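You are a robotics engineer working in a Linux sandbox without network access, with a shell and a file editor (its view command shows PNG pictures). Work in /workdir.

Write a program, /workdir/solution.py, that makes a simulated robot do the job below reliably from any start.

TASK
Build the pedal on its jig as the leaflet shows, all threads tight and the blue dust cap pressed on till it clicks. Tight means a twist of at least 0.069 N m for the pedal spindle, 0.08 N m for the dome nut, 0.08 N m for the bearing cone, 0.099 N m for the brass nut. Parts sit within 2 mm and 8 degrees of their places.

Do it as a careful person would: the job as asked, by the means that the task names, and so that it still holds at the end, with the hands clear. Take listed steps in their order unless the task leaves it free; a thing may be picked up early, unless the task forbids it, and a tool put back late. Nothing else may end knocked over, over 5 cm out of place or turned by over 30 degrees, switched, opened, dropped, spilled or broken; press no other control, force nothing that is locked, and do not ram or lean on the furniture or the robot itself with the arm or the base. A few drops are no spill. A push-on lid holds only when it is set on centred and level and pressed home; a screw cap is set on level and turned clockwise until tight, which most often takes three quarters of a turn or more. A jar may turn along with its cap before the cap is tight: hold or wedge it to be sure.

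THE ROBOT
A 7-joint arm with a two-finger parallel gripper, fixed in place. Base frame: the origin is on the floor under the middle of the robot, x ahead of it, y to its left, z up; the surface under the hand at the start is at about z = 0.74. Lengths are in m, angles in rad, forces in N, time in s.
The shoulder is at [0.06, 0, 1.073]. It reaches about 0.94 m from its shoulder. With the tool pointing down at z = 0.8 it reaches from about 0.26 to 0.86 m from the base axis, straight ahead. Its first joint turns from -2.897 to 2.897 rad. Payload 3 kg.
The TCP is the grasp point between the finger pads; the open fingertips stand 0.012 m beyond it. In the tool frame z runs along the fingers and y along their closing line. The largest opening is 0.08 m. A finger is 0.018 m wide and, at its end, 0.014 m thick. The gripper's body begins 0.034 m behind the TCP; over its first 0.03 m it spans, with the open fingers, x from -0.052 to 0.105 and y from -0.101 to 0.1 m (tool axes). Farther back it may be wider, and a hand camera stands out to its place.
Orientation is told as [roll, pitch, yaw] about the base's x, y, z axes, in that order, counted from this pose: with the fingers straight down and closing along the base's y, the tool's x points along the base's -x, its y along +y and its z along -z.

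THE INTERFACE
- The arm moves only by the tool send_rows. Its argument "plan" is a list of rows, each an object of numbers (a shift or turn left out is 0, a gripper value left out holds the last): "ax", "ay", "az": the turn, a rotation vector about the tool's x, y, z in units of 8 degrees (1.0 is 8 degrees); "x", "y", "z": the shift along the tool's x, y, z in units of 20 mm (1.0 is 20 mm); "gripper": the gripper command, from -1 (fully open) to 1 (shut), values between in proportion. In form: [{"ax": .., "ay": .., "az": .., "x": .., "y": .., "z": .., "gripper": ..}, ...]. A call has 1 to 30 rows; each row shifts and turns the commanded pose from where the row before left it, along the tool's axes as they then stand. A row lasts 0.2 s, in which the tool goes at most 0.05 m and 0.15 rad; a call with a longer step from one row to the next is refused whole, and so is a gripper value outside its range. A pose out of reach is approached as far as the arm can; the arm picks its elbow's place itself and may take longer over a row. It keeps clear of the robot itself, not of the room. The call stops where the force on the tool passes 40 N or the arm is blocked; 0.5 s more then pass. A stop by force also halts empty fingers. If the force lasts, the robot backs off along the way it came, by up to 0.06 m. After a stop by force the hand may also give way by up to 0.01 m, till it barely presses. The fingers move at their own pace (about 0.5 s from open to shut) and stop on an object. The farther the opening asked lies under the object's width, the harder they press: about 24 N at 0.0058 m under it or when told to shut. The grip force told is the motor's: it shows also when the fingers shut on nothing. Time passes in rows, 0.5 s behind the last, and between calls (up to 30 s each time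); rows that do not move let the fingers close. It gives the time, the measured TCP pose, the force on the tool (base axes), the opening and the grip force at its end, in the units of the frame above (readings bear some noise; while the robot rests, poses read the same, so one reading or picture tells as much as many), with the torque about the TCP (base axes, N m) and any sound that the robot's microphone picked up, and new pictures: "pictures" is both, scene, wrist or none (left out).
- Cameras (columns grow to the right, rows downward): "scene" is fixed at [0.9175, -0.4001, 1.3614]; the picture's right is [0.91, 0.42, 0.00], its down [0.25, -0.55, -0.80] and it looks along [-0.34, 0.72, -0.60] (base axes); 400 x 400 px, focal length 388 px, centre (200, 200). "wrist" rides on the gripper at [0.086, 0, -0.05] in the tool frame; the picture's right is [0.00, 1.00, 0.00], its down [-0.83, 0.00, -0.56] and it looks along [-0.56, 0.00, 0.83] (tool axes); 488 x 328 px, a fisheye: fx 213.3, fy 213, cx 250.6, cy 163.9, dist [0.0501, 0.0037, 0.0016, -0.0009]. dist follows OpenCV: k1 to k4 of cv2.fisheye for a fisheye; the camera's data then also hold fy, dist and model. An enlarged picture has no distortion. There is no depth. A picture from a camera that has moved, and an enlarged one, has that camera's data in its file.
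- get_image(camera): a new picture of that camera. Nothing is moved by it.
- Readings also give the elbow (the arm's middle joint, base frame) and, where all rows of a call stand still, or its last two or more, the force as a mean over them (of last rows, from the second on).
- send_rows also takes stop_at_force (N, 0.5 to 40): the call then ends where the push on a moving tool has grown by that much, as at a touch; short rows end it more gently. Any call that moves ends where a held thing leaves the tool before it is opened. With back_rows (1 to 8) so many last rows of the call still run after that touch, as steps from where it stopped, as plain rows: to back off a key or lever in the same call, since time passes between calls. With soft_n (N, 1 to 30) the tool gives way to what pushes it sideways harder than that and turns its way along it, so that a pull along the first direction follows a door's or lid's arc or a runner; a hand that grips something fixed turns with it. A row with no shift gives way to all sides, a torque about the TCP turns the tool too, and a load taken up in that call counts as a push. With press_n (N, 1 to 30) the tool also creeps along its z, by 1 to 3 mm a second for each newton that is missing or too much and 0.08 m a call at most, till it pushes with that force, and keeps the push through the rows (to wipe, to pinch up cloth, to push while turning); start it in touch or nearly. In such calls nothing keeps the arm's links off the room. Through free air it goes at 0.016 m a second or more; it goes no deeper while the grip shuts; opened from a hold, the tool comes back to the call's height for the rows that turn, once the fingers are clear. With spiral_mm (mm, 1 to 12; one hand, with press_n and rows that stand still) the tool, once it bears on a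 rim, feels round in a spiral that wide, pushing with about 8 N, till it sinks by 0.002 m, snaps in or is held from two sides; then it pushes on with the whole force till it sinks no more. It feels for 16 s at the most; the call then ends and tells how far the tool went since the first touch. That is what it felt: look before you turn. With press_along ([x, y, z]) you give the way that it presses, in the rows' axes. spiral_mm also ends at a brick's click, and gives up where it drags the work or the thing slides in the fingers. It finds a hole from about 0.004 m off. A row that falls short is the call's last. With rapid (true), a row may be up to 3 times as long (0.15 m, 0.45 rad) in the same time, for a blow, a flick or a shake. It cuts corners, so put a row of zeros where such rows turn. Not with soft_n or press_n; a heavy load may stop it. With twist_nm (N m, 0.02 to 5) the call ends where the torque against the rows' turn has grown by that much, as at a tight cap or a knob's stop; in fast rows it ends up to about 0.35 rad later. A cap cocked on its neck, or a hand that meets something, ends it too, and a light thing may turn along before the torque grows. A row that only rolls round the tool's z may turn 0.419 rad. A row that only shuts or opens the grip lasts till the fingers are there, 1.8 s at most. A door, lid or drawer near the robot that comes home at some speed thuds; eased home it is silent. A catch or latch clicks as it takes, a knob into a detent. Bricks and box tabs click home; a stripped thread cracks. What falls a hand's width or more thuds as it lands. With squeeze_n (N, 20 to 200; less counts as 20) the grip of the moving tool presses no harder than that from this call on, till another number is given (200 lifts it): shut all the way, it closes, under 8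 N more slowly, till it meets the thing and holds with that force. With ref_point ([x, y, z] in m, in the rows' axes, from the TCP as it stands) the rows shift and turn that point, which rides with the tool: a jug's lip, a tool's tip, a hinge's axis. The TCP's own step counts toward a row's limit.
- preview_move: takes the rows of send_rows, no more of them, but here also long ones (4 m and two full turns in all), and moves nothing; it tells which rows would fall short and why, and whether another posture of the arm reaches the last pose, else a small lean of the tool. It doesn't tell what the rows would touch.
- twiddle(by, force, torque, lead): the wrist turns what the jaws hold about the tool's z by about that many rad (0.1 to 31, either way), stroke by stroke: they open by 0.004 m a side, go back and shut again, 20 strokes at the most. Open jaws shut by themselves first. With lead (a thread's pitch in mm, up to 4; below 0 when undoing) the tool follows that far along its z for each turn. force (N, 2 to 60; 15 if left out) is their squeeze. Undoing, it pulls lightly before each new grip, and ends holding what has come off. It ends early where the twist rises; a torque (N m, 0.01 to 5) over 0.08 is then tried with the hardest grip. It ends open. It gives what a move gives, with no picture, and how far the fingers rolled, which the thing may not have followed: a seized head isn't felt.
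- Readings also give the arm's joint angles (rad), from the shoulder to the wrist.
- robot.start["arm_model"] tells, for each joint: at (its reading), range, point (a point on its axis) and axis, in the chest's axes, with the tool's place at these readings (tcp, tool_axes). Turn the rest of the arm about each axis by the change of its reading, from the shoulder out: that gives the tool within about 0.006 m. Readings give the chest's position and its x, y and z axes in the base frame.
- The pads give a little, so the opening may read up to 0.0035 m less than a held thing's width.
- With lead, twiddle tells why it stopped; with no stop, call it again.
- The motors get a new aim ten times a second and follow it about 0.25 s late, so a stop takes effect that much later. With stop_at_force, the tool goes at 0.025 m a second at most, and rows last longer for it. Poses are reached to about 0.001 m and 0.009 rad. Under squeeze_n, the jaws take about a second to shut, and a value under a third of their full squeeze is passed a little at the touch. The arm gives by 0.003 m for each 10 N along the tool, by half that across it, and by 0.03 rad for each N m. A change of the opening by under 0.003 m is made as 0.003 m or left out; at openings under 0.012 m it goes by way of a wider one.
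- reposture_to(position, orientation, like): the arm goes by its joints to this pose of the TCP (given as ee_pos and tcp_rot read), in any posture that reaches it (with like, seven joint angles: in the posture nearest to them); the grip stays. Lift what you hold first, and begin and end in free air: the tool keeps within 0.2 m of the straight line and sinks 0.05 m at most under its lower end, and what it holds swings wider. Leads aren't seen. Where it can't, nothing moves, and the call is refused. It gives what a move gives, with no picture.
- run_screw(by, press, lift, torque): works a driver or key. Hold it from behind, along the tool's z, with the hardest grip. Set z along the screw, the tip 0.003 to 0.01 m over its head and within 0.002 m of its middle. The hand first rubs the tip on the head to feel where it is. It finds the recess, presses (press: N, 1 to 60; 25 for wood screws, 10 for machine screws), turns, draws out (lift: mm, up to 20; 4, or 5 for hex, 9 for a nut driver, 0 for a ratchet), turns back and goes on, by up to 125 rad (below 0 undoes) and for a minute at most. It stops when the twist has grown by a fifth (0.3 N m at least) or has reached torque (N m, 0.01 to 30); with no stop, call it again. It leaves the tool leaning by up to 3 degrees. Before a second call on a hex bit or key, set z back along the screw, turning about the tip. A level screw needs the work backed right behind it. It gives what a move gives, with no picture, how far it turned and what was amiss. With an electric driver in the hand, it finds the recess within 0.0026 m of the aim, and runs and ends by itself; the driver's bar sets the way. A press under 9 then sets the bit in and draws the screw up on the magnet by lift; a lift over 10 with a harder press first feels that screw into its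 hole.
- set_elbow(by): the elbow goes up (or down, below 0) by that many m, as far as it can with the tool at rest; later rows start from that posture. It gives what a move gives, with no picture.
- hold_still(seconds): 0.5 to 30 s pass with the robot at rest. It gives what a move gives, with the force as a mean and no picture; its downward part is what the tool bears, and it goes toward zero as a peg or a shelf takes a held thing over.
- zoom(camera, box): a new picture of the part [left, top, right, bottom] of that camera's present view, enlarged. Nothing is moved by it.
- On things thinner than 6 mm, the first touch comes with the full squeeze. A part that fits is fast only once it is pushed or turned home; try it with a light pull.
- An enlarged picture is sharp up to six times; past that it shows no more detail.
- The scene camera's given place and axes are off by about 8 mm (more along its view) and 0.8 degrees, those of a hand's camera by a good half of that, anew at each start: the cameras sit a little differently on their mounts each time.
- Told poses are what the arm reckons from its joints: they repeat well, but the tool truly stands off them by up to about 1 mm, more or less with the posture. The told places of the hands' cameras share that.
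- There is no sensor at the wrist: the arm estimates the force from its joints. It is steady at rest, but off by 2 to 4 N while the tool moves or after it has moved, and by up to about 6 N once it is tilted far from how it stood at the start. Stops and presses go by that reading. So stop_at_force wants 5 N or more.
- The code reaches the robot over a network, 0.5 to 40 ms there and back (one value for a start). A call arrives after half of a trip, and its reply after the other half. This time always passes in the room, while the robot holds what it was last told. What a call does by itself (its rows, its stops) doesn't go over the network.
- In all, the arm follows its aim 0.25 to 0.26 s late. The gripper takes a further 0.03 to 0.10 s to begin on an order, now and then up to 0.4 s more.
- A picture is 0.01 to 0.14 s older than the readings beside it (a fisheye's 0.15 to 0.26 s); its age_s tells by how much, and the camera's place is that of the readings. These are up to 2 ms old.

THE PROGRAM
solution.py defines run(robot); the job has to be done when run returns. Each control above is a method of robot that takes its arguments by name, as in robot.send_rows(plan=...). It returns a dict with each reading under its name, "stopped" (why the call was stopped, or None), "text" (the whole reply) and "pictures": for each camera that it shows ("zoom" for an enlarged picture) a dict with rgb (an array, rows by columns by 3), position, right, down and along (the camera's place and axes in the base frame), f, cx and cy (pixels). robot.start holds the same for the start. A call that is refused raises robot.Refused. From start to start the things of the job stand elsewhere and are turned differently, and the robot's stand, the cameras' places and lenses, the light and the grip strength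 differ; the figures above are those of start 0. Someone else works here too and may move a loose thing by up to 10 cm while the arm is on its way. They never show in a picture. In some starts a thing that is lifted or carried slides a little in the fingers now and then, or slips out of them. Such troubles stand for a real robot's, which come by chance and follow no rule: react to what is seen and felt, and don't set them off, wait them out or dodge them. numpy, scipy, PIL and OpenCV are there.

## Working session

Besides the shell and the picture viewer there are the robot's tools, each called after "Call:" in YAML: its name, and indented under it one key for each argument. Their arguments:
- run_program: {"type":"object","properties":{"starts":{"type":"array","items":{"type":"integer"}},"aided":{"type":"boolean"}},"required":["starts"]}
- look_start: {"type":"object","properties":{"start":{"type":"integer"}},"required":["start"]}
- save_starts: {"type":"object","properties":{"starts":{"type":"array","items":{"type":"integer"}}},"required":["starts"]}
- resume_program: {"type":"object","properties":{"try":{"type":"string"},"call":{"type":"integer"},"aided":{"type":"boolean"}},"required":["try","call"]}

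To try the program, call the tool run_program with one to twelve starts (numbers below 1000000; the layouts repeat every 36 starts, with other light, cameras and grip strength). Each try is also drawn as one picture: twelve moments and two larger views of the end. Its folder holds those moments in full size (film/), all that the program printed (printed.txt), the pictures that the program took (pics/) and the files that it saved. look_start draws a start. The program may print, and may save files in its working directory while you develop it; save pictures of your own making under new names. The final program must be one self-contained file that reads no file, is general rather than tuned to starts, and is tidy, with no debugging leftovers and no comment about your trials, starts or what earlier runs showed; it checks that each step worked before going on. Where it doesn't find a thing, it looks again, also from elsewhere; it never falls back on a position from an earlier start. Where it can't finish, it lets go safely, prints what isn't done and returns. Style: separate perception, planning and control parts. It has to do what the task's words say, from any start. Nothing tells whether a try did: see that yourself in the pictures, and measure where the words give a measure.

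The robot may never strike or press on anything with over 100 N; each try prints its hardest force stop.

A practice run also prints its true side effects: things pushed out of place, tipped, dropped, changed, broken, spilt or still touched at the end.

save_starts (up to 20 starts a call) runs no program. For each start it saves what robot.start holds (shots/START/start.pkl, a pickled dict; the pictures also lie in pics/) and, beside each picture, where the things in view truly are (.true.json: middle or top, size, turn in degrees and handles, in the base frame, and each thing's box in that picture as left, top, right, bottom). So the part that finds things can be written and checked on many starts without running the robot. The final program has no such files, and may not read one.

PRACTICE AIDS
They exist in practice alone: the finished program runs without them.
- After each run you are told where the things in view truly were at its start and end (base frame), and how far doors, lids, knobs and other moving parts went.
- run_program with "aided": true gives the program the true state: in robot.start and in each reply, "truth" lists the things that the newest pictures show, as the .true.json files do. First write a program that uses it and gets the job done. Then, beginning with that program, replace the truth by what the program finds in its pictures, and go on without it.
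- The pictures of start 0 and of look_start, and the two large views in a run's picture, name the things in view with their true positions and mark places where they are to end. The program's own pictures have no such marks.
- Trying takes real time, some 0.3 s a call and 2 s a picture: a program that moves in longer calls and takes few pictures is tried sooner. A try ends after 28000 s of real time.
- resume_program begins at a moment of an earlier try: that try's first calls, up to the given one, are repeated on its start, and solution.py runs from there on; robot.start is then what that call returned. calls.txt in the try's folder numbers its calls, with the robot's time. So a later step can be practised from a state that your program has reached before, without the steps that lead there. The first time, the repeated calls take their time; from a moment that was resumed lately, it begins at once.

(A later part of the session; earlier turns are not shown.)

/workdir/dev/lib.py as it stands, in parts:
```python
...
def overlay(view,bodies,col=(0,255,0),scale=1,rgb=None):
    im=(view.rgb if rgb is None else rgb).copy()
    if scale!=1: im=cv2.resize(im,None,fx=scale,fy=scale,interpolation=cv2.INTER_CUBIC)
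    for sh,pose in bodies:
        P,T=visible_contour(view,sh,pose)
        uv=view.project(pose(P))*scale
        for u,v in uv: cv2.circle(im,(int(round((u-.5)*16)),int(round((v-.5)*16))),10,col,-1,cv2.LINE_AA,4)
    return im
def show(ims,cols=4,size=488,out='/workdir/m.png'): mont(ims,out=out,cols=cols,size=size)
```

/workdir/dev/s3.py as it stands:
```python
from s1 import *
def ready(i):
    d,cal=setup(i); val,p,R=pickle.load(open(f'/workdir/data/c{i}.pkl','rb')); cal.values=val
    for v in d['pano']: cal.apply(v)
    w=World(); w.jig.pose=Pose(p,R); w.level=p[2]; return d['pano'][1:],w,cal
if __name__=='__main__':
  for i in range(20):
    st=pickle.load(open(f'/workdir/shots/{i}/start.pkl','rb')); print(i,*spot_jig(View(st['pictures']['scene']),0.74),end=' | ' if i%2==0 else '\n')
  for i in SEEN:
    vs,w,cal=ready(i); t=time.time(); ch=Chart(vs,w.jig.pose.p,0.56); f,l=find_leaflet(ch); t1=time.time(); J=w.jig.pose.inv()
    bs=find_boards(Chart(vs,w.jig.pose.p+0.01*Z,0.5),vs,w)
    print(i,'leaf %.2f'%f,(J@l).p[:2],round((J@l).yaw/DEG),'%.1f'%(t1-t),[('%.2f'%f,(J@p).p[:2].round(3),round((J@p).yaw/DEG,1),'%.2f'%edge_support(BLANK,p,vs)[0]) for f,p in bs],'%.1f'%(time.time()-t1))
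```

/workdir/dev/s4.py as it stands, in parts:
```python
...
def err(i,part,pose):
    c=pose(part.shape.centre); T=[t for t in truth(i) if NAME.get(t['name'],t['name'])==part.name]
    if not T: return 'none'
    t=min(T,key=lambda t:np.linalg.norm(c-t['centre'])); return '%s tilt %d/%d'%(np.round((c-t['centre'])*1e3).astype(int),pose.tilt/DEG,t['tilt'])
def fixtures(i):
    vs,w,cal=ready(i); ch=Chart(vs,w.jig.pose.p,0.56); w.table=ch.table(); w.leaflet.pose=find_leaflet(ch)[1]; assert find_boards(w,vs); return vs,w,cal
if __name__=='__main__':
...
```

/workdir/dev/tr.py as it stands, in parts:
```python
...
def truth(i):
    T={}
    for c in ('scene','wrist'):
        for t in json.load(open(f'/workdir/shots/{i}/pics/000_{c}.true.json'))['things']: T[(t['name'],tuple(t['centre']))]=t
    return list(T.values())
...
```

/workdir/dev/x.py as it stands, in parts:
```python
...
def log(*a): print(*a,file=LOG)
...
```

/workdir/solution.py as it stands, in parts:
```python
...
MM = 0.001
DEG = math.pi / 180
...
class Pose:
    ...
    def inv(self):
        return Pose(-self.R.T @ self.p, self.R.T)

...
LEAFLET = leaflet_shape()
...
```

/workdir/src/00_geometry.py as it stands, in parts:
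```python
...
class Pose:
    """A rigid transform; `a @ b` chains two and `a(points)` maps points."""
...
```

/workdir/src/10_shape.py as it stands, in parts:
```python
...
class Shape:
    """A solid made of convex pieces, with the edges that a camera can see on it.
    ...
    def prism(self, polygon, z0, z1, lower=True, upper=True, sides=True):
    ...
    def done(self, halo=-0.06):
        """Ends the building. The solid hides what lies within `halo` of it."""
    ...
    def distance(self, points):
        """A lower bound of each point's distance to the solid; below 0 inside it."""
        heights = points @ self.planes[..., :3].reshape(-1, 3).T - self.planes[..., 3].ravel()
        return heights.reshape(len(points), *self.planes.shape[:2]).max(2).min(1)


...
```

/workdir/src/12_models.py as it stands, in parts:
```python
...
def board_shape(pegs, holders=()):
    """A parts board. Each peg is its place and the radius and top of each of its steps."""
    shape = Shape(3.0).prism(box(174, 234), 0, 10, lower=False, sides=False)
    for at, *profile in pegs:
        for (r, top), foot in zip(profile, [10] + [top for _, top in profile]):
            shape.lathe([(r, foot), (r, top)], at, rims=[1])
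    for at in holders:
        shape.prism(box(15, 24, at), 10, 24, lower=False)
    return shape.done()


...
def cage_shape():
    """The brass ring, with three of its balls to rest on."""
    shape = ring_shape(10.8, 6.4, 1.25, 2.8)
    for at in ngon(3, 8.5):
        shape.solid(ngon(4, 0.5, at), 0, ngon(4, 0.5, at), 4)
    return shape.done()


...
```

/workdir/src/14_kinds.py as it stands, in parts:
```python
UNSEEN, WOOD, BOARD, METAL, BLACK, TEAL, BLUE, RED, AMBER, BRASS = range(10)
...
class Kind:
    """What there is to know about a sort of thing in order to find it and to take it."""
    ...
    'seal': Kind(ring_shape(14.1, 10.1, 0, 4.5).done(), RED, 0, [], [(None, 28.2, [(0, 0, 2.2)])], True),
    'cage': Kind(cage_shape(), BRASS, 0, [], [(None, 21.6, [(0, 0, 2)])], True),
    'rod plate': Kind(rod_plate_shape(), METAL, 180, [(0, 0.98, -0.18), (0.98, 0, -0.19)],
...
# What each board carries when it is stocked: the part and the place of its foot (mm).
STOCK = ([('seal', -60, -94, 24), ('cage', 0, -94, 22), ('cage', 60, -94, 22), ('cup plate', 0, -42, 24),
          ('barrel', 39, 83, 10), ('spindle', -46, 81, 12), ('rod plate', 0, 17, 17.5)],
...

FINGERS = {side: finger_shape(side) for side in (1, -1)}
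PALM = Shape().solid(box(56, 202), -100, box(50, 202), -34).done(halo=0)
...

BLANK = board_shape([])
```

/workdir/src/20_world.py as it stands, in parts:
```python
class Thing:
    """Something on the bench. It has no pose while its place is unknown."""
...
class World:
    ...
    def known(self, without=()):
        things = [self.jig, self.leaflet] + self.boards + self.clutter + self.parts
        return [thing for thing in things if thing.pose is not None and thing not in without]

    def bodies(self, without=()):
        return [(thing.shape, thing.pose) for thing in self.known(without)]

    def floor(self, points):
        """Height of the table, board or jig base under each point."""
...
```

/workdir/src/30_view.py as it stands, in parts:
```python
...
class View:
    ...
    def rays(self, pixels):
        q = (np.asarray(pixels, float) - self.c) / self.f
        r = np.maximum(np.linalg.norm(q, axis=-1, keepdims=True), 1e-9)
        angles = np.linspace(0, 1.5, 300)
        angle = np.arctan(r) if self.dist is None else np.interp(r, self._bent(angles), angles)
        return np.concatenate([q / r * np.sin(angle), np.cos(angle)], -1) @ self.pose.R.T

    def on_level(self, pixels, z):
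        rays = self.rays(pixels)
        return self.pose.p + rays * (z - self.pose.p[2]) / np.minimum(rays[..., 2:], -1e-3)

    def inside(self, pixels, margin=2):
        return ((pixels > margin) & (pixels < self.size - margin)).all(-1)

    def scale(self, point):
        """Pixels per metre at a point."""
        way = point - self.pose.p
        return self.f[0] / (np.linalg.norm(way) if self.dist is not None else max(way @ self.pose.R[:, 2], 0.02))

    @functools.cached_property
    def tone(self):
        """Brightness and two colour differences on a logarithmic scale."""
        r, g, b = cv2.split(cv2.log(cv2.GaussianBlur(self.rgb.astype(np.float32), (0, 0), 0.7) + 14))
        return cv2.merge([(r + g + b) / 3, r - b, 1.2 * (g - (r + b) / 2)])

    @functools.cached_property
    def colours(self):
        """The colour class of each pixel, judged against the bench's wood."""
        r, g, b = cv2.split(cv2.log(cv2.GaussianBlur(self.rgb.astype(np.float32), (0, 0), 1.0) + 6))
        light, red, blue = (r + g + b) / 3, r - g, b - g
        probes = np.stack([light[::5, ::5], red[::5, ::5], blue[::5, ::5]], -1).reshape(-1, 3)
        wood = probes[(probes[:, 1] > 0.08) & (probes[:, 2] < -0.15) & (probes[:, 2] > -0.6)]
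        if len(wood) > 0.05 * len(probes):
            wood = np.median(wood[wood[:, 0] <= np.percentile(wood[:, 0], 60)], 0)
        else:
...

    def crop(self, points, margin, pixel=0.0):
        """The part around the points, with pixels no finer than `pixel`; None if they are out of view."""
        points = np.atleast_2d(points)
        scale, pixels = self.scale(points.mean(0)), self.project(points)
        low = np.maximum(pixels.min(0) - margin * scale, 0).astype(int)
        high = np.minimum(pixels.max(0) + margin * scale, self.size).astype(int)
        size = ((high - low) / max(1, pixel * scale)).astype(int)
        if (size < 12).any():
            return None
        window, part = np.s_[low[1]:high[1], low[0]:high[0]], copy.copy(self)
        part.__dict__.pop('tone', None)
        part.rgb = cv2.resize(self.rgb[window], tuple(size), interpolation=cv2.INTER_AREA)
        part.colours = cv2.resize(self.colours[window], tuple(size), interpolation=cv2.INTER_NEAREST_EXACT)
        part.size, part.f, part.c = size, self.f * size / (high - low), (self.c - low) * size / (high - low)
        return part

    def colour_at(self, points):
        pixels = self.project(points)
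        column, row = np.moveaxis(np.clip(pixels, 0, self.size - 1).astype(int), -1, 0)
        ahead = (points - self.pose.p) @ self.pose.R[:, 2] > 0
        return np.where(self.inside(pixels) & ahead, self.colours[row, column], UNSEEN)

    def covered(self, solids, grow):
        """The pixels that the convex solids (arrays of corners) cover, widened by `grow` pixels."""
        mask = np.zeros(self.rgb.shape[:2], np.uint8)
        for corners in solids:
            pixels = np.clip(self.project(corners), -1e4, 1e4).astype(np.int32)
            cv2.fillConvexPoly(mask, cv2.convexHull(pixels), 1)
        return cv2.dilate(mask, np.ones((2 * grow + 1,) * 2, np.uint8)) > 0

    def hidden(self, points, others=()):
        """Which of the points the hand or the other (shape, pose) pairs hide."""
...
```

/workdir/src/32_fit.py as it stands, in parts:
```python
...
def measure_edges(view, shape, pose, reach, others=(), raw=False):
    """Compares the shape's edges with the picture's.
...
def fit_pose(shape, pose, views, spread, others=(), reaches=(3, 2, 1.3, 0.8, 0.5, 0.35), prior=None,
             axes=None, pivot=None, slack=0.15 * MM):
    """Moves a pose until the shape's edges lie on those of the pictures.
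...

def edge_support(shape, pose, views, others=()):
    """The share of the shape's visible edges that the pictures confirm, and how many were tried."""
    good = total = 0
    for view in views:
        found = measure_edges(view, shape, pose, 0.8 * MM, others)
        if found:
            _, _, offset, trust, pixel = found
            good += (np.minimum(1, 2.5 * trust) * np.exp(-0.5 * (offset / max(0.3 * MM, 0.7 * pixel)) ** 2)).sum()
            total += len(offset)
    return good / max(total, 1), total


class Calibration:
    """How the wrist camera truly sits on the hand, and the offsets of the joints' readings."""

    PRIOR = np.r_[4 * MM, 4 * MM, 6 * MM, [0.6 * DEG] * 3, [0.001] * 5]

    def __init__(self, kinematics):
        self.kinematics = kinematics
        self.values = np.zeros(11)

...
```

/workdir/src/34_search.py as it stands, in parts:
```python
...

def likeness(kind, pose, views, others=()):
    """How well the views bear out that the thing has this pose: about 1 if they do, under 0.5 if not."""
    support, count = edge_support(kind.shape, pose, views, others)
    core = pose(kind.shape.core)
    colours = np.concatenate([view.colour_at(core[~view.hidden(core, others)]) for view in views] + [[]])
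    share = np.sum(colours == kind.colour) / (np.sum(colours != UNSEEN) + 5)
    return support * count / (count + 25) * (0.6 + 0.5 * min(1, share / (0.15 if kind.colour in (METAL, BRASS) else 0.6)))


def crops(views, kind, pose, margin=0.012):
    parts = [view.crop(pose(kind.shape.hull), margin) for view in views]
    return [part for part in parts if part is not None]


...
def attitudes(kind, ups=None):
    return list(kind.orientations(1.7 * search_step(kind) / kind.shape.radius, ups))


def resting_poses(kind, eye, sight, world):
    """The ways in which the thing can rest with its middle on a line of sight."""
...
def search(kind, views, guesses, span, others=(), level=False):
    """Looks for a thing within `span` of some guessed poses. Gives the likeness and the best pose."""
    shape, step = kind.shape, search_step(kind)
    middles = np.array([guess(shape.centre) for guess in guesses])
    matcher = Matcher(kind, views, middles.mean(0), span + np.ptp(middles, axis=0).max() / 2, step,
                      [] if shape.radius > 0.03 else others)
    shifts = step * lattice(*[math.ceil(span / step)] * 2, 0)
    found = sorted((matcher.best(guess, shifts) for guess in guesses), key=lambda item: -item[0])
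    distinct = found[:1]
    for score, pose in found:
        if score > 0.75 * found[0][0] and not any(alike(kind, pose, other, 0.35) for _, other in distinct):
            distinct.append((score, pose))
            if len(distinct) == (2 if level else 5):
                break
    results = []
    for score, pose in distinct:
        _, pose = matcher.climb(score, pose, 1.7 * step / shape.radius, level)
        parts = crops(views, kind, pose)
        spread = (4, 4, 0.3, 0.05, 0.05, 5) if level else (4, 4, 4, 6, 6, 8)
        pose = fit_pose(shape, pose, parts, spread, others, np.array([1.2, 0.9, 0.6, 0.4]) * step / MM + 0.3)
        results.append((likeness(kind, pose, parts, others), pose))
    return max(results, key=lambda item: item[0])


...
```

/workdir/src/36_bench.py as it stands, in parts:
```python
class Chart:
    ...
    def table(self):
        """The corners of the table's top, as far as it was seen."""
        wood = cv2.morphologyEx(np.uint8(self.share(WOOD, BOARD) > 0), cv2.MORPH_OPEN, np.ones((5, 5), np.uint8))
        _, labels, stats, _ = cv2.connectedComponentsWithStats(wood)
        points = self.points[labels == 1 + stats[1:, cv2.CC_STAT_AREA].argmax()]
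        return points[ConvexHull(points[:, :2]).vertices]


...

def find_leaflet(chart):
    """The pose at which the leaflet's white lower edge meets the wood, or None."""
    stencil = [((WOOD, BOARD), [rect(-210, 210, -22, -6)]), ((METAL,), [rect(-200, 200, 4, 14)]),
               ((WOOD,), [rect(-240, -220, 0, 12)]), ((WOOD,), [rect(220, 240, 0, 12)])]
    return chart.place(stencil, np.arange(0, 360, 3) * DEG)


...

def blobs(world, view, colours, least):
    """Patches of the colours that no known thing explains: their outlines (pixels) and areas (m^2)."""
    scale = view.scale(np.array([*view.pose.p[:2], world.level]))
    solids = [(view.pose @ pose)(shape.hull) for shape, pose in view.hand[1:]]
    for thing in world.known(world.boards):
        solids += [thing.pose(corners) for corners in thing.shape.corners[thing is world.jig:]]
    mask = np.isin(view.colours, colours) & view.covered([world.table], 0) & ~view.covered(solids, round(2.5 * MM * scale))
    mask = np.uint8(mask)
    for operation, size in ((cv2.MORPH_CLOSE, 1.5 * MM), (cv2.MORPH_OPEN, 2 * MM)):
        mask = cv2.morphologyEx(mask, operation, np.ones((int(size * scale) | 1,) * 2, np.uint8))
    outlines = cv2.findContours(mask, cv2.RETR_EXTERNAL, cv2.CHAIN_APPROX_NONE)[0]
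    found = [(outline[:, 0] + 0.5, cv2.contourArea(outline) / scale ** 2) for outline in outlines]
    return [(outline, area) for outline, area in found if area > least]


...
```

View /workdir/m.png

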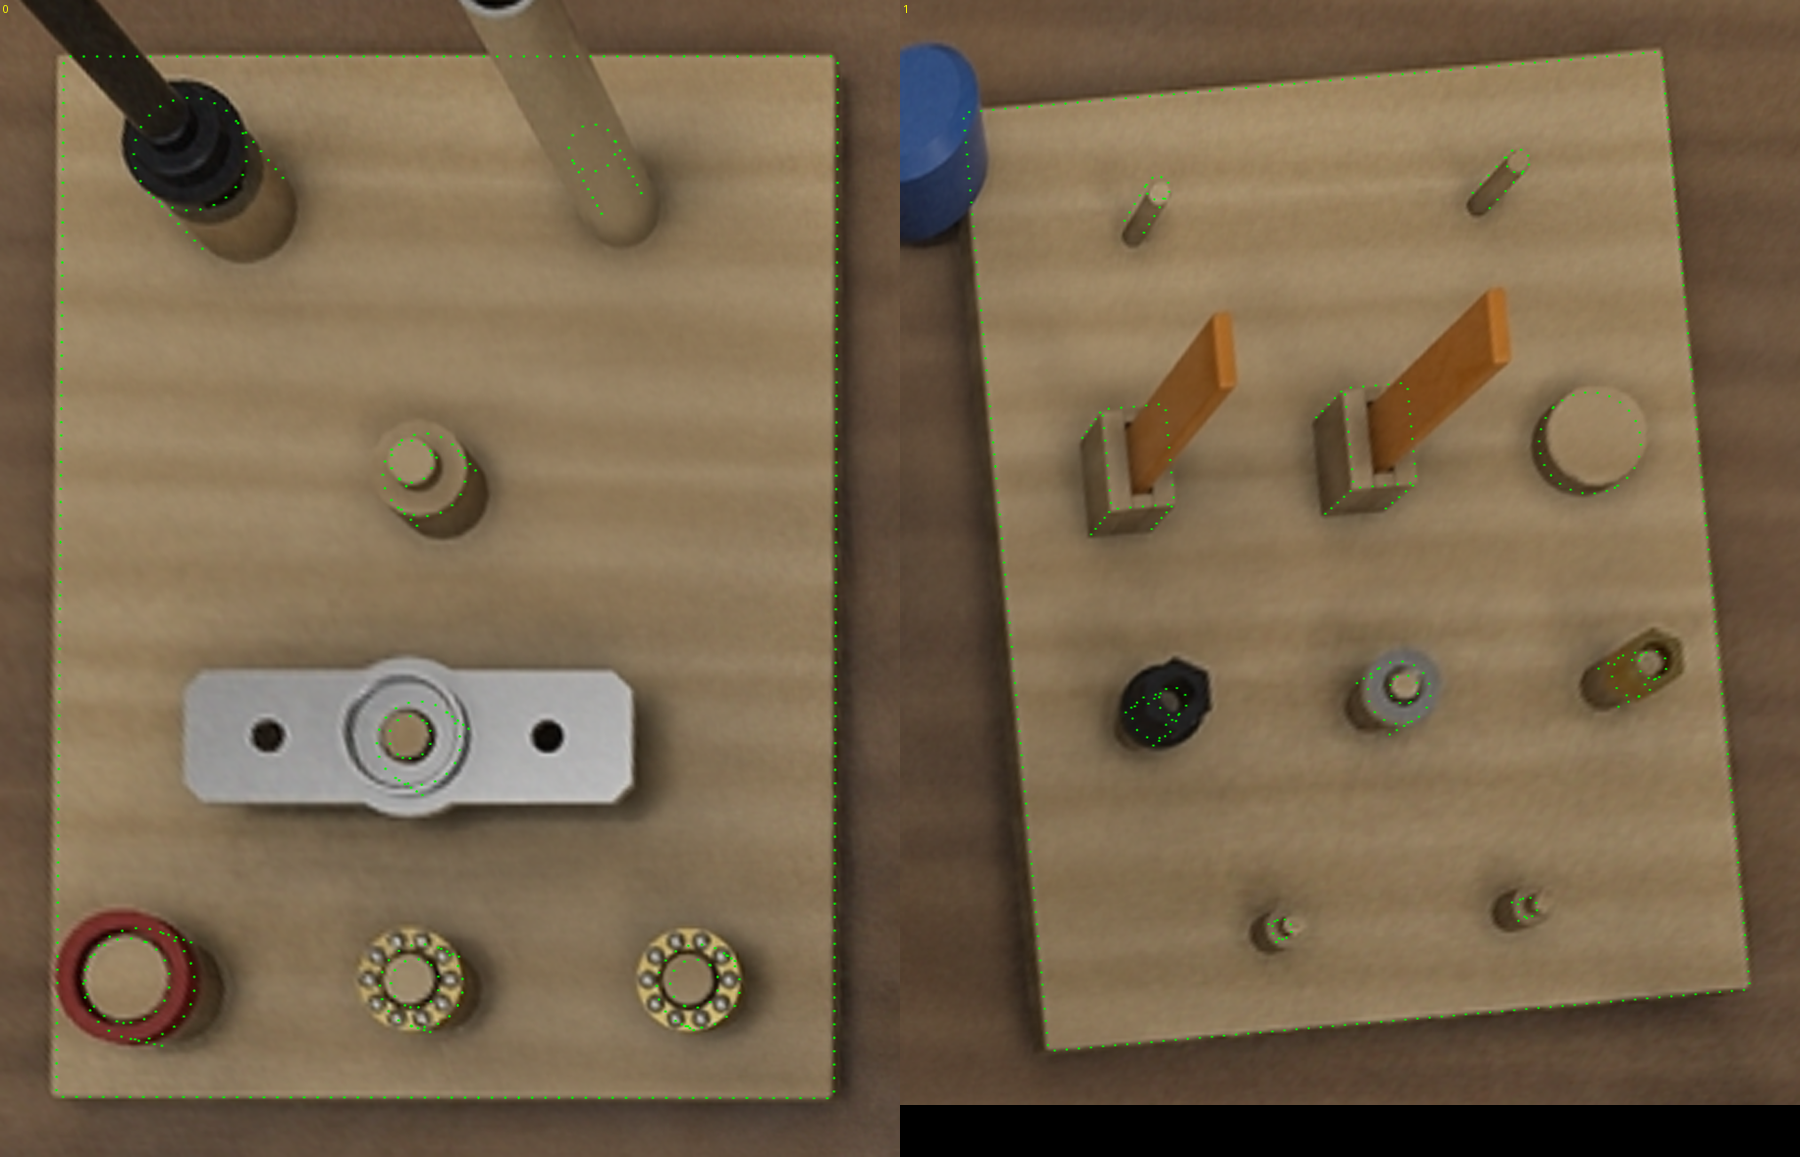

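```bash
cd /workdir; python3 - <<'EOF'
s=open('src/14_kinds.py').read()
a=s.index('STOCK = ('); b=s.index('FINGERS = {')
s=s[:a]+'''STOCK = ([('seal', -61, -94, 24), ('cage', -1, -94, 22), ('cage', 59, -94, 22), ('cup plate', -1, -42, 24),
          ('barrel', 39, 82, 10), ('spindle', -46, 82, 12), ('rod plate', -1, 17, 17.5)],
         [('washer', 0, -40, 22), ('cone', -58, -40, 20), ('brass nut', 58, -40, 20), ('cap', 58, 20, 10),
          ('reflector', -58, 21, 10), ('reflector', 0, 21, 10), ('block', -48, 84, 10), ('block', 38, 83, 10),
          ('dome nut', -30, -93, 18), ('dome nut', 30, -93, 18)])
BOARDS = (Kind(board_shape([((-61, -94), (12, 24), (9, 28)), ((-1, -94), (9, 22), (5.2, 25)),
                            ((59, -94), (9, 22), (5.2, 25)), ((-1, -42), (9, 24), (4.5, 28)),
                            ((-1, 17), (10, 22), (4.8, 28)), ((39, 82), (5, 30)), ((-46, 82), (12, 31))]), BOARD),
          Kind(board_shape([((0, -40), (7.5, 22), (3.4, 24)), ((-58, -40), (5.3, 20), (3.3, 30)),
                            ((58, -40), (5.3, 20), (3.3, 26)), ((58, 20), (12, 17)),
                            ((-30, -93), (4.5, 18), (2.2, 23)), ((30, -93), (4.5, 18), (2.2, 23)),
                            ((-48, 84), (2.8, 25)), ((38, 83), (2.8, 25))], holders=[(-58, 21), (0, 21)]), BOARD))
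BLANK = board_shape([])

'''+s[b:].replace('BLANK = board_shape([])\n','')
open('src/14_kinds.py','w').write(s)
EOF
sed -i 's/box(174, 234)/box(175, 235)/' src/12_models.py
cd dev; cat > s5.py <<'EOF'
from s4 import *
res={}
for i in SEEN:
    vs,w,cal=fixtures(i)
    for k,p in enumerate(w.parts):
        b,at=p.home; G=[b.pose@Pose(at,R) for R in attitudes(p.kind,[Z])]; o=w.bodies([b])
        s,pose=search(p.kind,vs,G,3*MM,o); cs=crops(vs,p.kind,pose); sup,n=edge_support(p.shape,pose,cs,o)
        col=np.concatenate([v.colour_at(pose(p.shape.core)) for v in cs]); col=col[col!=UNSEEN]
        res.setdefault((k,p.name),[]).append((sup,np.mean(col==p.kind.colour),np.mean(~np.isin(col,(WOOD,BOARD)))))
for k,l in res.items():
    l=np.array(l); print(k,*[' '.join('%2d'%min(99,100*x) for x in c) for c in l.T],sep=' | ')
EOF
python3 s5.py
```

```text
(0, 'seal') | 56 59 65 58 64 57 54 59 66 67 73 57 | 38 40 45 41 43 41 36 41 42 44 45 41 | 38 40 45 41 43 41 36 41 42 44 45 41
(1, 'cage') | 37 50 65 50 56 50 43 50 48 63 67 44 |  0  0  3  0  0  1  0  3  1  2  8  1 |  9  5 16  7  7  7  0  6 15  7 15  6
(2, 'cage') | 55 49 52 58 58 51 56 52 57 56 55 49 |  0  2  4  0  3  0  0  1  5  9  8  1 |  9 11 16  7 15  5  6  6 17 22 15  6
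(3, 'cup plate') | 48 53 62 56 59 53 48 48 49 62 64 54 | 92 92 93 92 93 93 95 94 91 93 90 93 | 94 94 93 93 94 94 95 95 91 93 92 93
(4, 'barrel') | 55 62 66 60 60 57 61 55 60 66 65 63 |  5  5  2  5  4  4  3  5  5  5  4  4 | 15 14 10 14 14 13 11 14 15 13 13 14
(5, 'spindle') | 51 63 60 56 59 53 62 51 60 63 73 60 | 45 42 53 48 42 43 55 39 40 40 52 40 | 48 48 59 51 46 47 60 41 47 42 55 45
(6, 'rod plate') |  6  8  8  6  6  6  8  5 58  6  9  6 |  3  1 34  3  3  3  6  1 82  1  1  3 |  4  3 35  4  3  5  6  4 82  1  2  7
(7, 'washer') | 55 62 67 73 72 67 61 58 64 66 75 67 | 80 75 78 79 76 76 78 78 76 76 75 77 | 80 75 78 79 76 76 78 78 76 76 75 77
(8, 'cone') | 48 59 54 56 52 47 51 44 53 58 66 54 | 67 69 76 65 57 76 62 64 61 57 75 51 | 75 81 85 85 83 80 76 70 80 85 86 79
(9, 'brass nut') | 49 61 60 78 65 65 55 50 60 61 74 60 | 62 72 65 72 68 67 68 69 73 71 75 67 | 62 72 65 72 68 67 68 69 73 71 75 67
(10, 'cap') | 11 14 11  8 10 10 15 11 15 10 13 11 |  0  0  0  0  0  0  0  0  0  0  0  0 |  0  0  0  0  0  0  0  0  0  0  0  0
(11, 'reflector') | 46 57 59 47 53 55 43 53 57 49 61 48 | 77 68 68 79 70 70 75 74 74 79 69 80 | 84 78 80 84 80 79 83 80 80 85 81 81
(12, 'reflector') | 50 56 46 53 48 44 50 47 51 55 57 51 | 72 64 74 69 80 71 73 74 72 68 77 63 | 80 76 81 81 85 80 79 80 80 80 81 77
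(13, 'block') |  7  6  9 12  8  9 11 10  7 15  9  8 |  0  0  0  0  0  0  0  0  0 19  0  0 |  0  0  3  5  0 15  0  0  0 19  0  4
(14, 'block') | 10  9  7  7 10  7  9  9  7 14 10 53 |  0  0  0  0  0  0  0  0  0  0  0 97 |  0  0  0  0  0  1  0  0  0  0  0 97
(15, 'dome nut') | 29 24 29 28 34 29 27 31 33 34 38 29 |  0  0  0  0  0  0  0  0  0  0  0  0 |  0  0  0  0  0  0  0  0  0  0  0  0
(16, 'dome nut') | 33 30 27 28 32 32 31 27 31 30 36 27 |  0  0  0  0  0  0  0  0  0  0  0  0 |  1  0  0  0  0  0  0  0  0  0  0  0
```

```bash
cd /workdir; python3 - <<'EOF'
s=open('src/14_kinds.py').read()
s=s.replace("Kind(cage_shape(), BRASS,","Kind(cage_shape(), BOARD,")
open('src/14_kinds.py','w').write(s)
s=open('src/34_search.py').read()
s=s.replace("    return support * count / (count + 25) * (0.6 + 0.5 * min(1, share / (0.15 if kind.colour in (METAL, BRASS) else 0.6)))",
"    usual = 0.05 if kind.colour in (METAL, BOARD) else 0.35\n    return support * count / (count + 25) * (0.55 + 0.55 * min(1, share / usual))")
s=s.replace("about 1 if they do, under 0.5 if not.","from 0 (not at all) to about 1.")
open('src/34_search.py','w').write(s)
s=open('src/30_view.py').read()
s=s.replace('''    def crop(self, points''','''    @functools.cached_property
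    def busy(self):
        """Where the picture has sharper edges than wood has."""
        slope = sum(cv2.Sobel(self.tone, cv2.CV_32F, *order) ** 2 for order in ((1, 0), (0, 1))).sum(2)
        seen = cv2.erode(np.uint8(self.colours != UNSEEN), np.ones((15, 15), np.uint8)) > 0
        return seen & (slope > (8 * 0.045) ** 2)

    def crop(self, points''')
open('src/30_view.py','w').write(s)
s=open('src/36_bench.py').read()
a=s.index('def blobs(')
s=s[:a]+'''def blobs(world, view, mask, least):
    """The mask's patches on the table that no known thing explains: outlines (pixels) and areas (m^2)."""
    scale = view.scale(np.array([*view.pose.p[:2], world.level]))
    solids = [(view.pose @ pose)(shape.hull) for shape, pose in view.hand[1:]]
    for thing in world.known():
        pieces = list(map(thing.pose, thing.shape.corners))
        if thing.deck:
            base = pieces.pop(0)
            pieces += [base[[i, (i + 1) % 4, i + 4, (i + 1) % 4 + 4]] for i in range(4)]
        solids += pieces
    on_table = cv2.erode(np.uint8(view.covered([world.table], 0)), np.ones((5, 5), np.uint8))
    mask = on_table * (mask & ~view.covered(solids, round(3 * MM * scale)))
    for operation, size in ((cv2.MORPH_CLOSE, 3 * MM), (cv2.MORPH_OPEN, 2.5 * MM)):
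        mask = cv2.morphologyEx(mask, operation, np.ones((int(size * scale) | 1,) * 2, np.uint8))
    outlines = cv2.findContours(mask, cv2.RETR_EXTERNAL, cv2.CHAIN_APPROX_NONE)[0]
    found = [(outline[:, 0] + 0.5, cv2.contourArea(outline) / scale ** 2) for outline in outlines]
    return [(outline, area) for outline, area in found if area > least]


def find_clutter(world, views):
    """Takes large unexplained patches for things that are in the hand's way."""
    world.clutter = []
    for view in views:
        for outline, _ in blobs(world, view, np.isin(view.colours, (BRASS, AMBER, RED)), 0.0025):
            corners = view.on_level(outline, world.level + 0.02)[:, :2] / MM
            corners = cv2.approxPolyDP(cv2.convexHull(np.float32(corners)), 4, True)[:, 0]
            if len(corners) > 2:
                shape = Shape(20).prism(corners.tolist(), 0, 50).done()
                world.clutter.append(Thing('clutter', Kind(shape, WOOD), Pose(world.level * Z)))


def seek(part, world, views):
    """The likeness and pose of the best match for a part among the patches that nothing explains."""
    kind, radius = part.kind, part.shape.radius
    seeds = []
    for view in views:
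        for penalty, mask in ((0, view.colours == kind.colour), (0.7, view.busy)):
            for outline, _ in blobs(world, view, mask, min(0.15 * radius ** 2, 60 * MM ** 2)):
                sight = view.rays((outline.min(0) + outline.max(0)) / 2)
                size = np.linalg.norm(np.ptp(view.on_level(outline, world.level + 0.01), axis=0)) / 2
                seeds.append((penalty + abs(math.log(size / radius)), view, sight, abs(size - radius)))
    best, tried = (0, None), []
    for _, view, sight, excess in sorted(seeds, key=lambda seed: seed[0]):
        point = view.pose.p + sight * (world.level + 0.008 - view.pose.p[2]) / sight[2]
        if len(tried) < 10 and best[0] < SURE and all(np.linalg.norm(point - p) > 0.6 * radius for p in tried):
            tried.append(point)
            span = np.clip(excess + 0.2 * radius, 5 * MM, max(radius, 12 * MM))
            found = search(kind, views, resting_poses(kind, view.pose.p, sight, world), span, world.bodies())
            best = max(best, found, key=lambda item: item[0])
    return best


def find_parts(world, views, parts):
    """Looks for each part where it was, or on its peg, and then for the others all over the table."""
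    for part in parts:
        board, place = part.home
        guesses = [part.pose] if part.pose else [board.pose @ Pose(place, R) for R in attitudes(part.kind, [Z])]
        part.pose = None
        score, pose = search(part.kind, views, guesses, 3 * MM, world.bodies([board]))
        if score > LIKELY and not world.taken(part, pose):
            part.pose, part.score = pose, score
    find_clutter(world, views)
    for part in sorted(parts, key=lambda part: -part.shape.radius):
        if part.pose is None:
            score, pose = seek(part, world, views)
            part.score = score
            if score > LIKELY and not world.taken(part, pose):
                part.pose = pose


LIKELY, SURE = 0.3, 0.5
'''
open('src/36_bench.py','w').write(s)
s=open('src/20_world.py').read()
s+='''
    def taken(self, part, pose):
        """Whether another part fills the room that this one would take in that pose."""
        core = pose(part.shape.core)
        return any(np.mean(other.shape.distance(other.pose.inv()(core)) < 0) > 0.6
                   for other in self.parts if other is not part and other.pose is not None)
'''
open('src/20_world.py','w').write(s)
EOF
cd dev; cat > s5.py <<'EOF'
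from s4 import *
import sys
ims=[]
for i in SEEN:
    vs,w,cal=fixtures(i); t=time.time(); find_parts(w,vs,w.parts)
    print(i,'%.1fs'%(time.time()-t),'clutter',len(w.clutter),'min home %.2f'%min(p.score for p in w.parts if p.name not in ('rod plate','block','dome nut','cap')))
    for p in w.parts:
        if p.name in ('rod plate','block','dome nut','cap') or p.pose is None: print('   ',p.name,'%.2f'%p.score,err(i,p,p.pose) if p.pose else 'MISSING',end=';')
    print()
    pickle.dump([(t.pose.p,t.pose.R) if t.pose else None for t in [w.jig,w.leaflet]+w.boards+w.parts],open(f'/workdir/data/w{i}.pkl','wb'))
EOF
python3 s5.py
```

```text
0 7.2s clutter 1 min home 0.44
    rod plate 0.57 [0 1 0] tilt 0/0;    cap 0.62 [ 0  1 -1] tilt 1/0;    block 0.61 [ 0  1 -2] tilt 0/0;    block 0.58 [ 0  1 -3] tilt 0/0;    dome nut 0.51 [ 2  0 -3] tilt 5/0;    dome nut 0.53 [-185  323   -1] tilt 4/0;
1 6.0s clutter 1 min home 0.46
    rod plate 0.62 [1 1 0] tilt 0/0;    cap 0.68 none;    block 0.60 [ 1  0 -1] tilt 90/90;    block 0.60 [ 0  0 -1] tilt 0/0;    dome nut 0.56 [0 1 0] tilt 7/0;    dome nut 0.55 [0 0 1] tilt 1/0;
3 6.2s clutter 1 min home 0.48
    rod plate 0.59 [0 0 1] tilt 0/0;    cap 0.65 [ 1  0 -1] tilt 1/0;    block 0.62 [ 0  0 -1] tilt 0/0;    block 0.69 [0 0 0] tilt 0/0;    dome nut 0.55 none;    dome nut 0.60 none;
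4 8.7s clutter 1 min home 0.48
    rod plate 0.69 [-1  1  0] tilt 4/4;    cap 0.63 [ 0  2 -1] tilt 1/0;    block 0.63 [ 0  1 -1] tilt 0/0;    block 0.57 [ 1  1 -1] tilt 0/0;    dome nut 0.57 none;    dome nut 0.59 none;
5 10.3s clutter 1 min home 0.50
    rod plate 0.64 [0 2 0] tilt 100/100;    cap 0.60 [ 0  2 -1] tilt 90/90;    block 0.65 [ 0  2 -1] tilt 0/0;    block 0.67 [ 0  1 -1] tilt 89/90;    dome nut 0.59 none;    dome nut 0.49 none;
6 8.8s clutter 1 min home 0.45
    rod plate 0.51 [0 0 1] tilt 5/6;    cap 0.56 [ 0  1 -1] tilt 179/180;    block 0.66 [ 0  0 -1] tilt 0/0;    block 0.53 [-1  0  0] tilt 179/0;    dome nut 0.56 [39 77 -1] tilt 4/0;    dome nut 0.54 [ 0  0 -1] tilt 3/0;
7 8.7s clutter 0 min home 0.42
    rod plate 0.80 [-5  2  5] tilt 7/7;    cap 0.72 none;    block 0.63 [ 0 -2 -1] tilt 0/0;    block 0.44 [-3 13 10] tilt 178/0;    dome nut 0.54 [ 0 -1  1] tilt 165/0;    dome nut 0.71 [ 360 -211   -7] tilt 105/0;
8 21.2s clutter 1 min home 0.47
    rod plate 0.52 [  -4 -168   43] tilt 100/100;    cap 0.59 [0 0 0] tilt 179/180;    block 0.50 [1 1 0] tilt 0/0;    block 0.48 [ 0  1 -1] tilt 0/0;    dome nut 0.54 none;    dome nut 0.53 none;
9 5.6s clutter 1 min home 0.47
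    rod plate 0.63 [1 0 0] tilt 0/0;    cap 0.60 none;    block 0.51 [ 1  0 -1] tilt 0/0;    block 0.76 [ 1 -1 -1] tilt 90/90;    dome nut 0.53 [0 1 0] tilt 6/0;    dome nut 0.59 [ 0  0 -1] tilt 2/0;
10 7.0s clutter 1 min home 0.51
    rod plate 0.58 [0 0 0] tilt 93/93;    cap 0.67 none;    block 0.56 [ 1  1 -2] tilt 179/0;    block 0.68 [-1  0 -1] tilt 0/0;    dome nut 0.51 [0 1 1] tilt 4/0;    dome nut 0.55 [ 0  0 -1] tilt 6/0;
11 7.2s clutter 1 min home 0.59
    rod plate 0.70 [1 1 0] tilt 0/0;    cap 0.74 [ 0  0 -1] tilt 22/23;    block 0.74 [0 1 1] tilt 0/0;    block 0.56 [ 0  1 -1] tilt 0/0;    dome nut 0.57 none;    dome nut 0.68 none;
13 7.0s clutter 1 min home 0.46
    rod plate 0.67 [0 0 0] tilt 0/0;    cap 0.67 [ 1  0 -1] tilt 0/0;    block 0.82 [ 1  1 -1] tilt 90/90;    block 0.57 [1 0 0] tilt 0/0;    dome nut 0.57 [ 1 -1 -1] tilt 7/0;    dome nut 0.56 [-148  162    0] tilt 168/0;
```

```bash
cd /workdir/dev; cat >> s4.py <<'EOF'
def loadw(i):
    vs,w,cal=fixtures(i)
    for t,x in zip([w.jig,w.leaflet]+w.boards+w.parts,pickle.load(open(f'/workdir/data/w{i}.pkl','rb'))): t.pose=Pose(*x) if x else None
    find_clutter(w,vs); return vs,w,cal
EOF
cat > s6.py <<'EOF'
from s4 import *
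ims=[]
for i,ks in ((7,(14,15,16)),(8,(6,)),(13,(16,)),(10,(13,))):
    vs,w,cal=loadw(i)
    for k in ks:
        p=w.parts[k]; print(i,p.name,(w.jig.pose.inv()@p.pose).p)
        for c in crops(vs,p.kind,p.pose):
            c.rgb=(255*(c.rgb/255.)**0.6).astype(np.uint8); ims.append(cv2.resize(overlay(c,[(p.shape,p.pose)],scale=3),(300,300)))
show(ims,6,300)
print([t for t in truth(8) if t['name']=='rod plate'])
EOF
python3 s6.py
```

```text
7 block [0.157 0.246 0.08 ]
7 dome nut [ 0.022 -0.006  0.023]
7 dome nut [-0.344  0.202  0.011]
8 rod plate [ 0.035 -0.235  0.061]
13 dome nut [-0.158 -0.187  0.012]
10 block [ 0.233 -0.179  0.068]
[{'name': 'rod plate', 'centre': [0.607, 0.224, 0.75], 'size': [0.095, 0.034, 0.086], 'yaw': 116.0, 'tilt': 100, 'foot_top_z': [0.726, 0.775], 'box': [183, 179, 230, 221]}]
```

View /workdir/m.png

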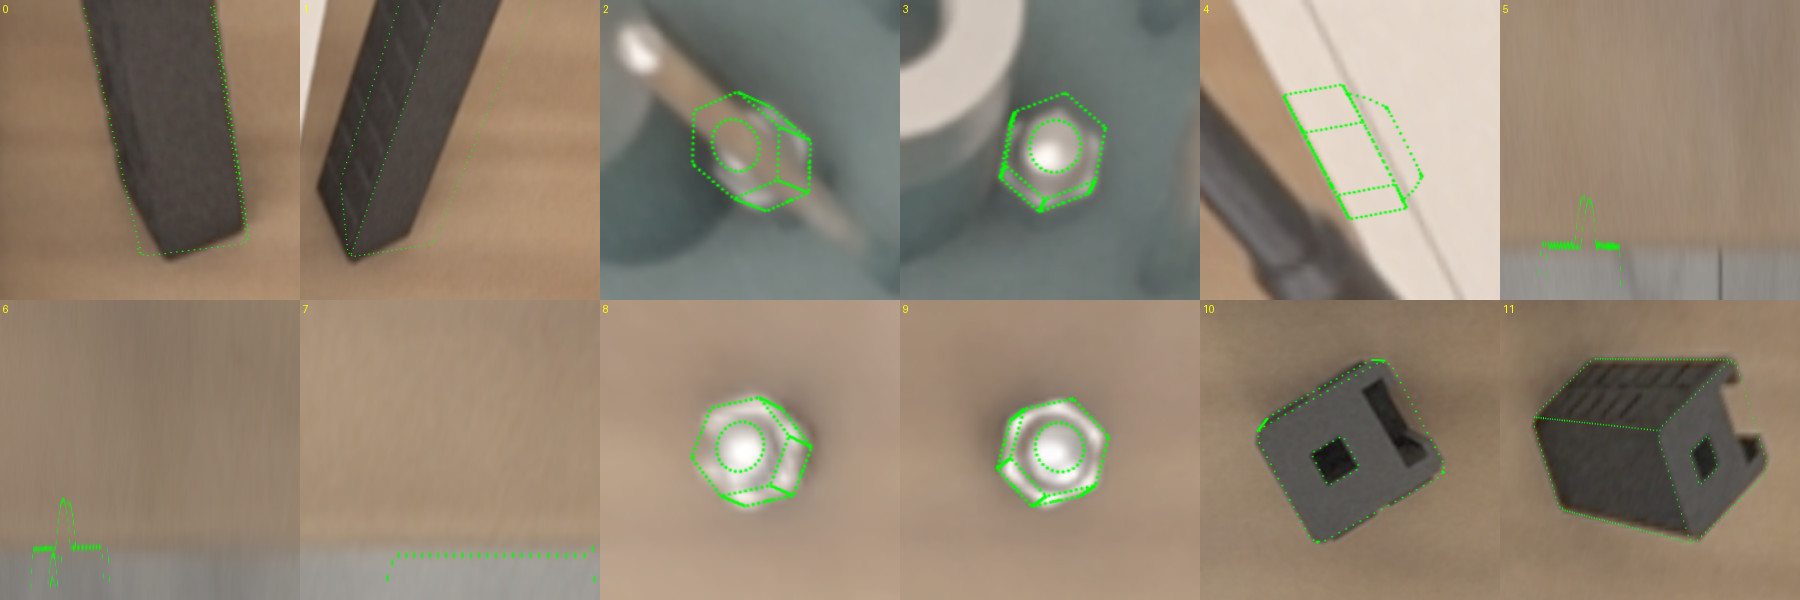

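```bash
cd /workdir; python3 - <<'EOF'
s=open('src/32_fit.py').read()
a=s.index('def edge_support('); b=s.index('class Calibration')
s=s[:a]+'''def edge_support(shape, pose, views, others=()):
    """The share of the shape's visible edges that the pictures confirm, and how many were tried.

    Edges of each direction have a say, so that one long straight edge proves little.
    """
    good, total = np.zeros((2, len(views), 4))
    for i, view in enumerate(views):
        found = measure_edges(view, shape, pose, 0.8 * MM, others)
        if found:
            _, ways, offset, trust, pixel = found
            across = ways @ view.pose.R[:, :2] @ [1, 1j]
            bins = np.round((np.angle(across) - np.angle(np.sum(across ** 2)) / 2) * 4 / math.pi).astype(int) % 4
            hits = np.minimum(1, 2.5 * trust) * np.exp(-0.5 * (offset / max(0.3 * MM, 0.7 * pixel)) ** 2)
            good[i], total[i] = np.bincount(bins, hits, 4), np.bincount(bins, minlength=4)
    return np.sum(good / np.sqrt(np.maximum(total, 1))) / max(np.sqrt(total).sum(), 1), total.sum()


'''+s[b:]
open('src/32_fit.py','w').write(s)
s=open('src/34_search.py').read()
a=s.index('def likeness('); b=s.index('def crops(')
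s=s[:a]+'''def likeness(kind, pose, views, others=()):
    """How well the views bear out that the thing has this pose, from 0 (not at all) to about 1."""
    support, count = edge_support(kind.shape, pose, views, others)
    core = pose(kind.shape.core)
    colours = np.concatenate([view.colour_at(core[~view.hidden(core, others)]) for view in views] + [[]])
    share = np.sum(colours == kind.colour) / (np.sum(colours != UNSEEN) + 5)
    usual = 0.05 if kind.colour in (METAL, BOARD) else 0.35
    in_view = max([np.mean(view.colour_at(core) != UNSEEN) for view in views] + [0])
    return support * count / (count + 25) * (0.55 + 0.55 * min(1, share / usual)) * min(1, in_view / 0.6), count


'''+s[b:]
s=s.replace('''        results.append((likeness(kind, pose, parts, others), pose))
    return max(results, key=lambda item: item[0])
''','''        score, count = likeness(kind, pose, parts, others)
        results.append(((score - 0.25) * count ** 0.5 * (1 + 0.05 * pose.R[2, 2]), score, pose))
    return max(results, key=lambda item: item[0])[1:]
''')
open('src/34_search.py','w').write(s)
s=open('src/36_bench.py').read()
s=s.replace('''            best = max(best, found, key=lambda item: item[0])
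''','''            if found[0] > best[0] and world.bears(part, found[1]):
                best = found
            if DBG: print('      seed',np.round(point*1e3),round(span*1e3),round(found[0],2),round(found[1].tilt/DEG),world.bears(part, found[1]))
''').replace("LIKELY, SURE = 0.3, 0.5","LIKELY, SURE = 0.3, 0.5\nDBG=0")
s=s.replace('''def find_leaflet(chart):
    """The pose at which the leaflet's white lower edge meets the wood, or None."""''','''def find_leaflet(chart, views):
    """The pose at which the leaflet's white lower edge meets the wood, or None."""''')
s=s.replace('''    return chart.place(stencil, np.arange(0, 360, 3) * DEG)
''','''    fit, pose = chart.place(stencil, np.arange(0, 360, 4) * DEG)
    if fit < 0.4:
        return None
    return fit_pose(LEAFLET.shape, pose, views, (10, 10, 0.2, 0.05, 0.05, 3), reaches=(10, 8, 6, 4, 3), pivot=np.zeros(3))
''')
s=s.replace('''    mask = on_table * (mask & ~view.covered(solids, round(3 * MM * scale)))
''','''    mask = on_table * (mask & ~view.covered(solids, round(3 * MM * scale)))
    mask[view.covered([world.leaflet.pose(LEAFLET.shape.hull)], round(9 * MM * scale))] = 0
''')
open('src/36_bench.py','w').write(s)
s=open('src/20_world.py').read()
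s+='''
    def bears(self, part, pose):
        """Whether the part could lie there, on the table or on something that stands on it."""
        corners = pose(part.shape.hull)
        on_table = cv2.pointPolygonTest(np.float32(self.table[:, :2]), pose(part.shape.centre)[:2], True) > -6 * MM
        return on_table and -6 * MM < (corners[:, 2] - self.floor(corners)).min() < 6 * MM
'''
open('src/20_world.py','w').write(s)
EOF
cd dev; sed -i 's/find_leaflet(ch)\[1\]/find_leaflet(ch,vs)/' s4.py; cat > s5.py <<'EOF'
from s4 import *
import sys,lib
ims=[]
if sys.argv[1:]: lib.DBG=1
for i in list(map(int,sys.argv[1:])) or SEEN:
    vs,w,cal=fixtures(i); t=time.time(); find_parts(w,vs,w.parts)
    print(i,'%.1fs'%(time.time()-t),len(w.clutter),'home %.2f'%min(p.score for p in w.parts if p.name not in ('rod plate','block','dome nut','cap')),end='')
    for p in w.parts:
        if p.name in ('rod plate','block','dome nut','cap') or p.pose is None: print(' ',p.name[:3],'%.2f'%p.score,err(i,p,p.pose).replace('tilt','') if p.pose else 'MISSING',end=';')
    print()
    ims.append(overlay(vs[1],[(w.leaflet.shape,w.leaflet.pose)],col=(255,0,0))[:400])
    pickle.dump([(t.pose.p,t.pose.R) if t.pose else None for t in [w.jig,w.leaflet]+w.boards+w.parts],open(f'/workdir/data/w{i}.pkl','wb'))
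show(ims[:6],2,900)
EOF
python3 s5.py 8; python3 s5.py
```

```text
      seed [614. 234. 748.] 16 0.44 101 True
      seed [633. 101. 748.] 31 0.24 99 False
      seed [695. 165. 748.] 43 0.19 99 True
      seed [595. 184. 748.] 59 0.43 101 True
      seed [1128.  238.  748.] 54 0.1 101 False
      seed [741. 397. 748.] 62 0.2 84 True
      seed [809. 290. 748.] 62 0.2 101 False
      seed [664. 185. 748.] 62 0.43 101 True
      seed [633. 100. 748.] 8 0.49 0 True
      seed [640. 180. 748.] 14 0.51 1 True
      seed [633. 100. 748.] 8 0.49 0 True
      seed [695. 165. 748.] 15 0.16 96 True
      seed [654.  84. 748.] 17 0.49 0 True
      seed [1128.  238.  748.] 26 0.15 90 False
      seed [742. 392. 748.] 33 0.06 90 True
      seed [806. 290. 748.] 33 0.09 178 True
      seed [701. 161. 748.] 7 0.62 179 True
      seed [741. 397. 748.] 5 0.55 3 True
      seed [809. 290. 748.] 5 0.53 2 True
8 23.1s 1 home 0.47  rod 0.44 [0 1 0]  100/100;  cap 0.62 [0 0 0]  179/180;  blo 0.51 [ 0  1 -1]  0/0;  blo 0.49 [1 1 0]  0/0;  dom 0.55 none;  dom 0.53 none;
0 7.4s 1 home 0.43  rod 0.57 [0 1 0]  0/0;  cap 0.63 [ 0  1 -1]  1/0;  blo 0.65 [ 0  1 -2]  0/0;  blo 0.59 [ 0  1 -3]  0/0;  dom 0.52 [ 2  0 -3]  5/0;  dom 0.55 [-185  323   -1]  4/0;
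1 6.1s 1 home 0.46  rod 0.58 [1 1 0]  0/0;  cap 0.67 none;  blo 0.60 [ 1  0 -1]  90/90;  blo 0.64 [ 0  0 -1]  0/0;  dom 0.57 [1 1 0]  5/0;  dom 0.57 [0 0 1]  1/0;
3 6.1s 1 home 0.49  rod 0.59 [0 0 1]  0/0;  cap 0.66 [ 1  0 -1]  1/0;  blo 0.66 [ 0  0 -1]  0/0;  blo 0.71 [0 0 0]  0/0;  dom 0.56 none;  dom 0.60 none;
4 8.2s 1 home 0.42  rod 0.68 [-1  1  0]  4/4;  cap 0.63 [ 0  2 -1]  1/0;  blo 0.65 [ 0  1 -1]  0/0;  blo 0.62 [ 1  1 -1]  0/0;  dom 0.58 none;  dom 0.62 none;
5 7.8s 1 home 0.53  rod 0.63 [0 2 0]  100/100;  cap 0.60 [ 0  2 -1]  90/90;  blo 0.67 [ 0  2 -1]  0/0;  blo 0.70 [ 0  2 -2]  89/90;  dom 0.60 none;  dom 0.49 none;
6 7.7s 1 home 0.44  rod 0.51 [0 0 1]  5/6;  cap 0.57 [ 0  1 -1]  179/180;  blo 0.69 [ 0  0 -1]  0/0;  blo 0.53 [-1  0 -1]  0/0;  dom 0.59 [39 77 -1]  4/0;  dom 0.56 [ 0  0 -1]  3/0;
7 9.8s 0 home 0.39  rod 0.79 [-5  2  5]  7/7;  cap 0.73 none;  blo 0.65 [ 0 -2 -1]  0/0;  blo 0.39 [1 6 4]  10/0;  dom 0.53 [ 0 -1  1]  165/0;  dom 0.57 [-1 -1 -1]  9/0;
8 23.1s 1 home 0.47  rod 0.44 [0 1 0]  100/100;  cap 0.62 [0 0 0]  179/180;  blo 0.51 [ 0  1 -1]  0/0;  blo 0.49 [1 1 0]  0/0;  dom 0.55 none;  dom 0.53 none;
9 6.4s 1 home 0.47  rod 0.62 [1 0 0]  0/0;  cap 0.60 none;  blo 0.55 [ 1  0 -1]  0/0;  blo 0.75 [ 1 -1 -1]  90/90;  dom 0.53 [0 1 0]  6/0;  dom 0.60 [ 0  0 -1]  2/0;
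10 8.0s 1 home 0.50  rod 0.57 [0 0 0]  93/93;  cap 0.68 none;  blo 0.73 [-1  0 -1]  0/0;  blo 0.59 [ 1  1 -2]  0/0;  dom 0.52 [0 1 1]  4/0;  dom 0.55 [ 0  0 -1]  6/0;
11 7.3s 1 home 0.60  rod 0.66 [1 1 0]  0/0;  cap 0.75 [ 0  0 -1]  22/23;  blo 0.72 [0 1 1]  0/0;  blo 0.59 [ 0  1 -1]  0/0;  dom 0.58 none;  dom 0.68 none;
13 7.5s 1 home 0.46  rod 0.66 [0 0 0]  0/0;  cap 0.68 [ 1  0 -1]  0/0;  blo 0.76 [ 1  1 -1]  90/90;  blo 0.61 [1 0 0]  0/0;  dom 0.56 [ 1 -1 -1]  7/0;  dom 0.54 [-147  162   -1]  4/0;
```

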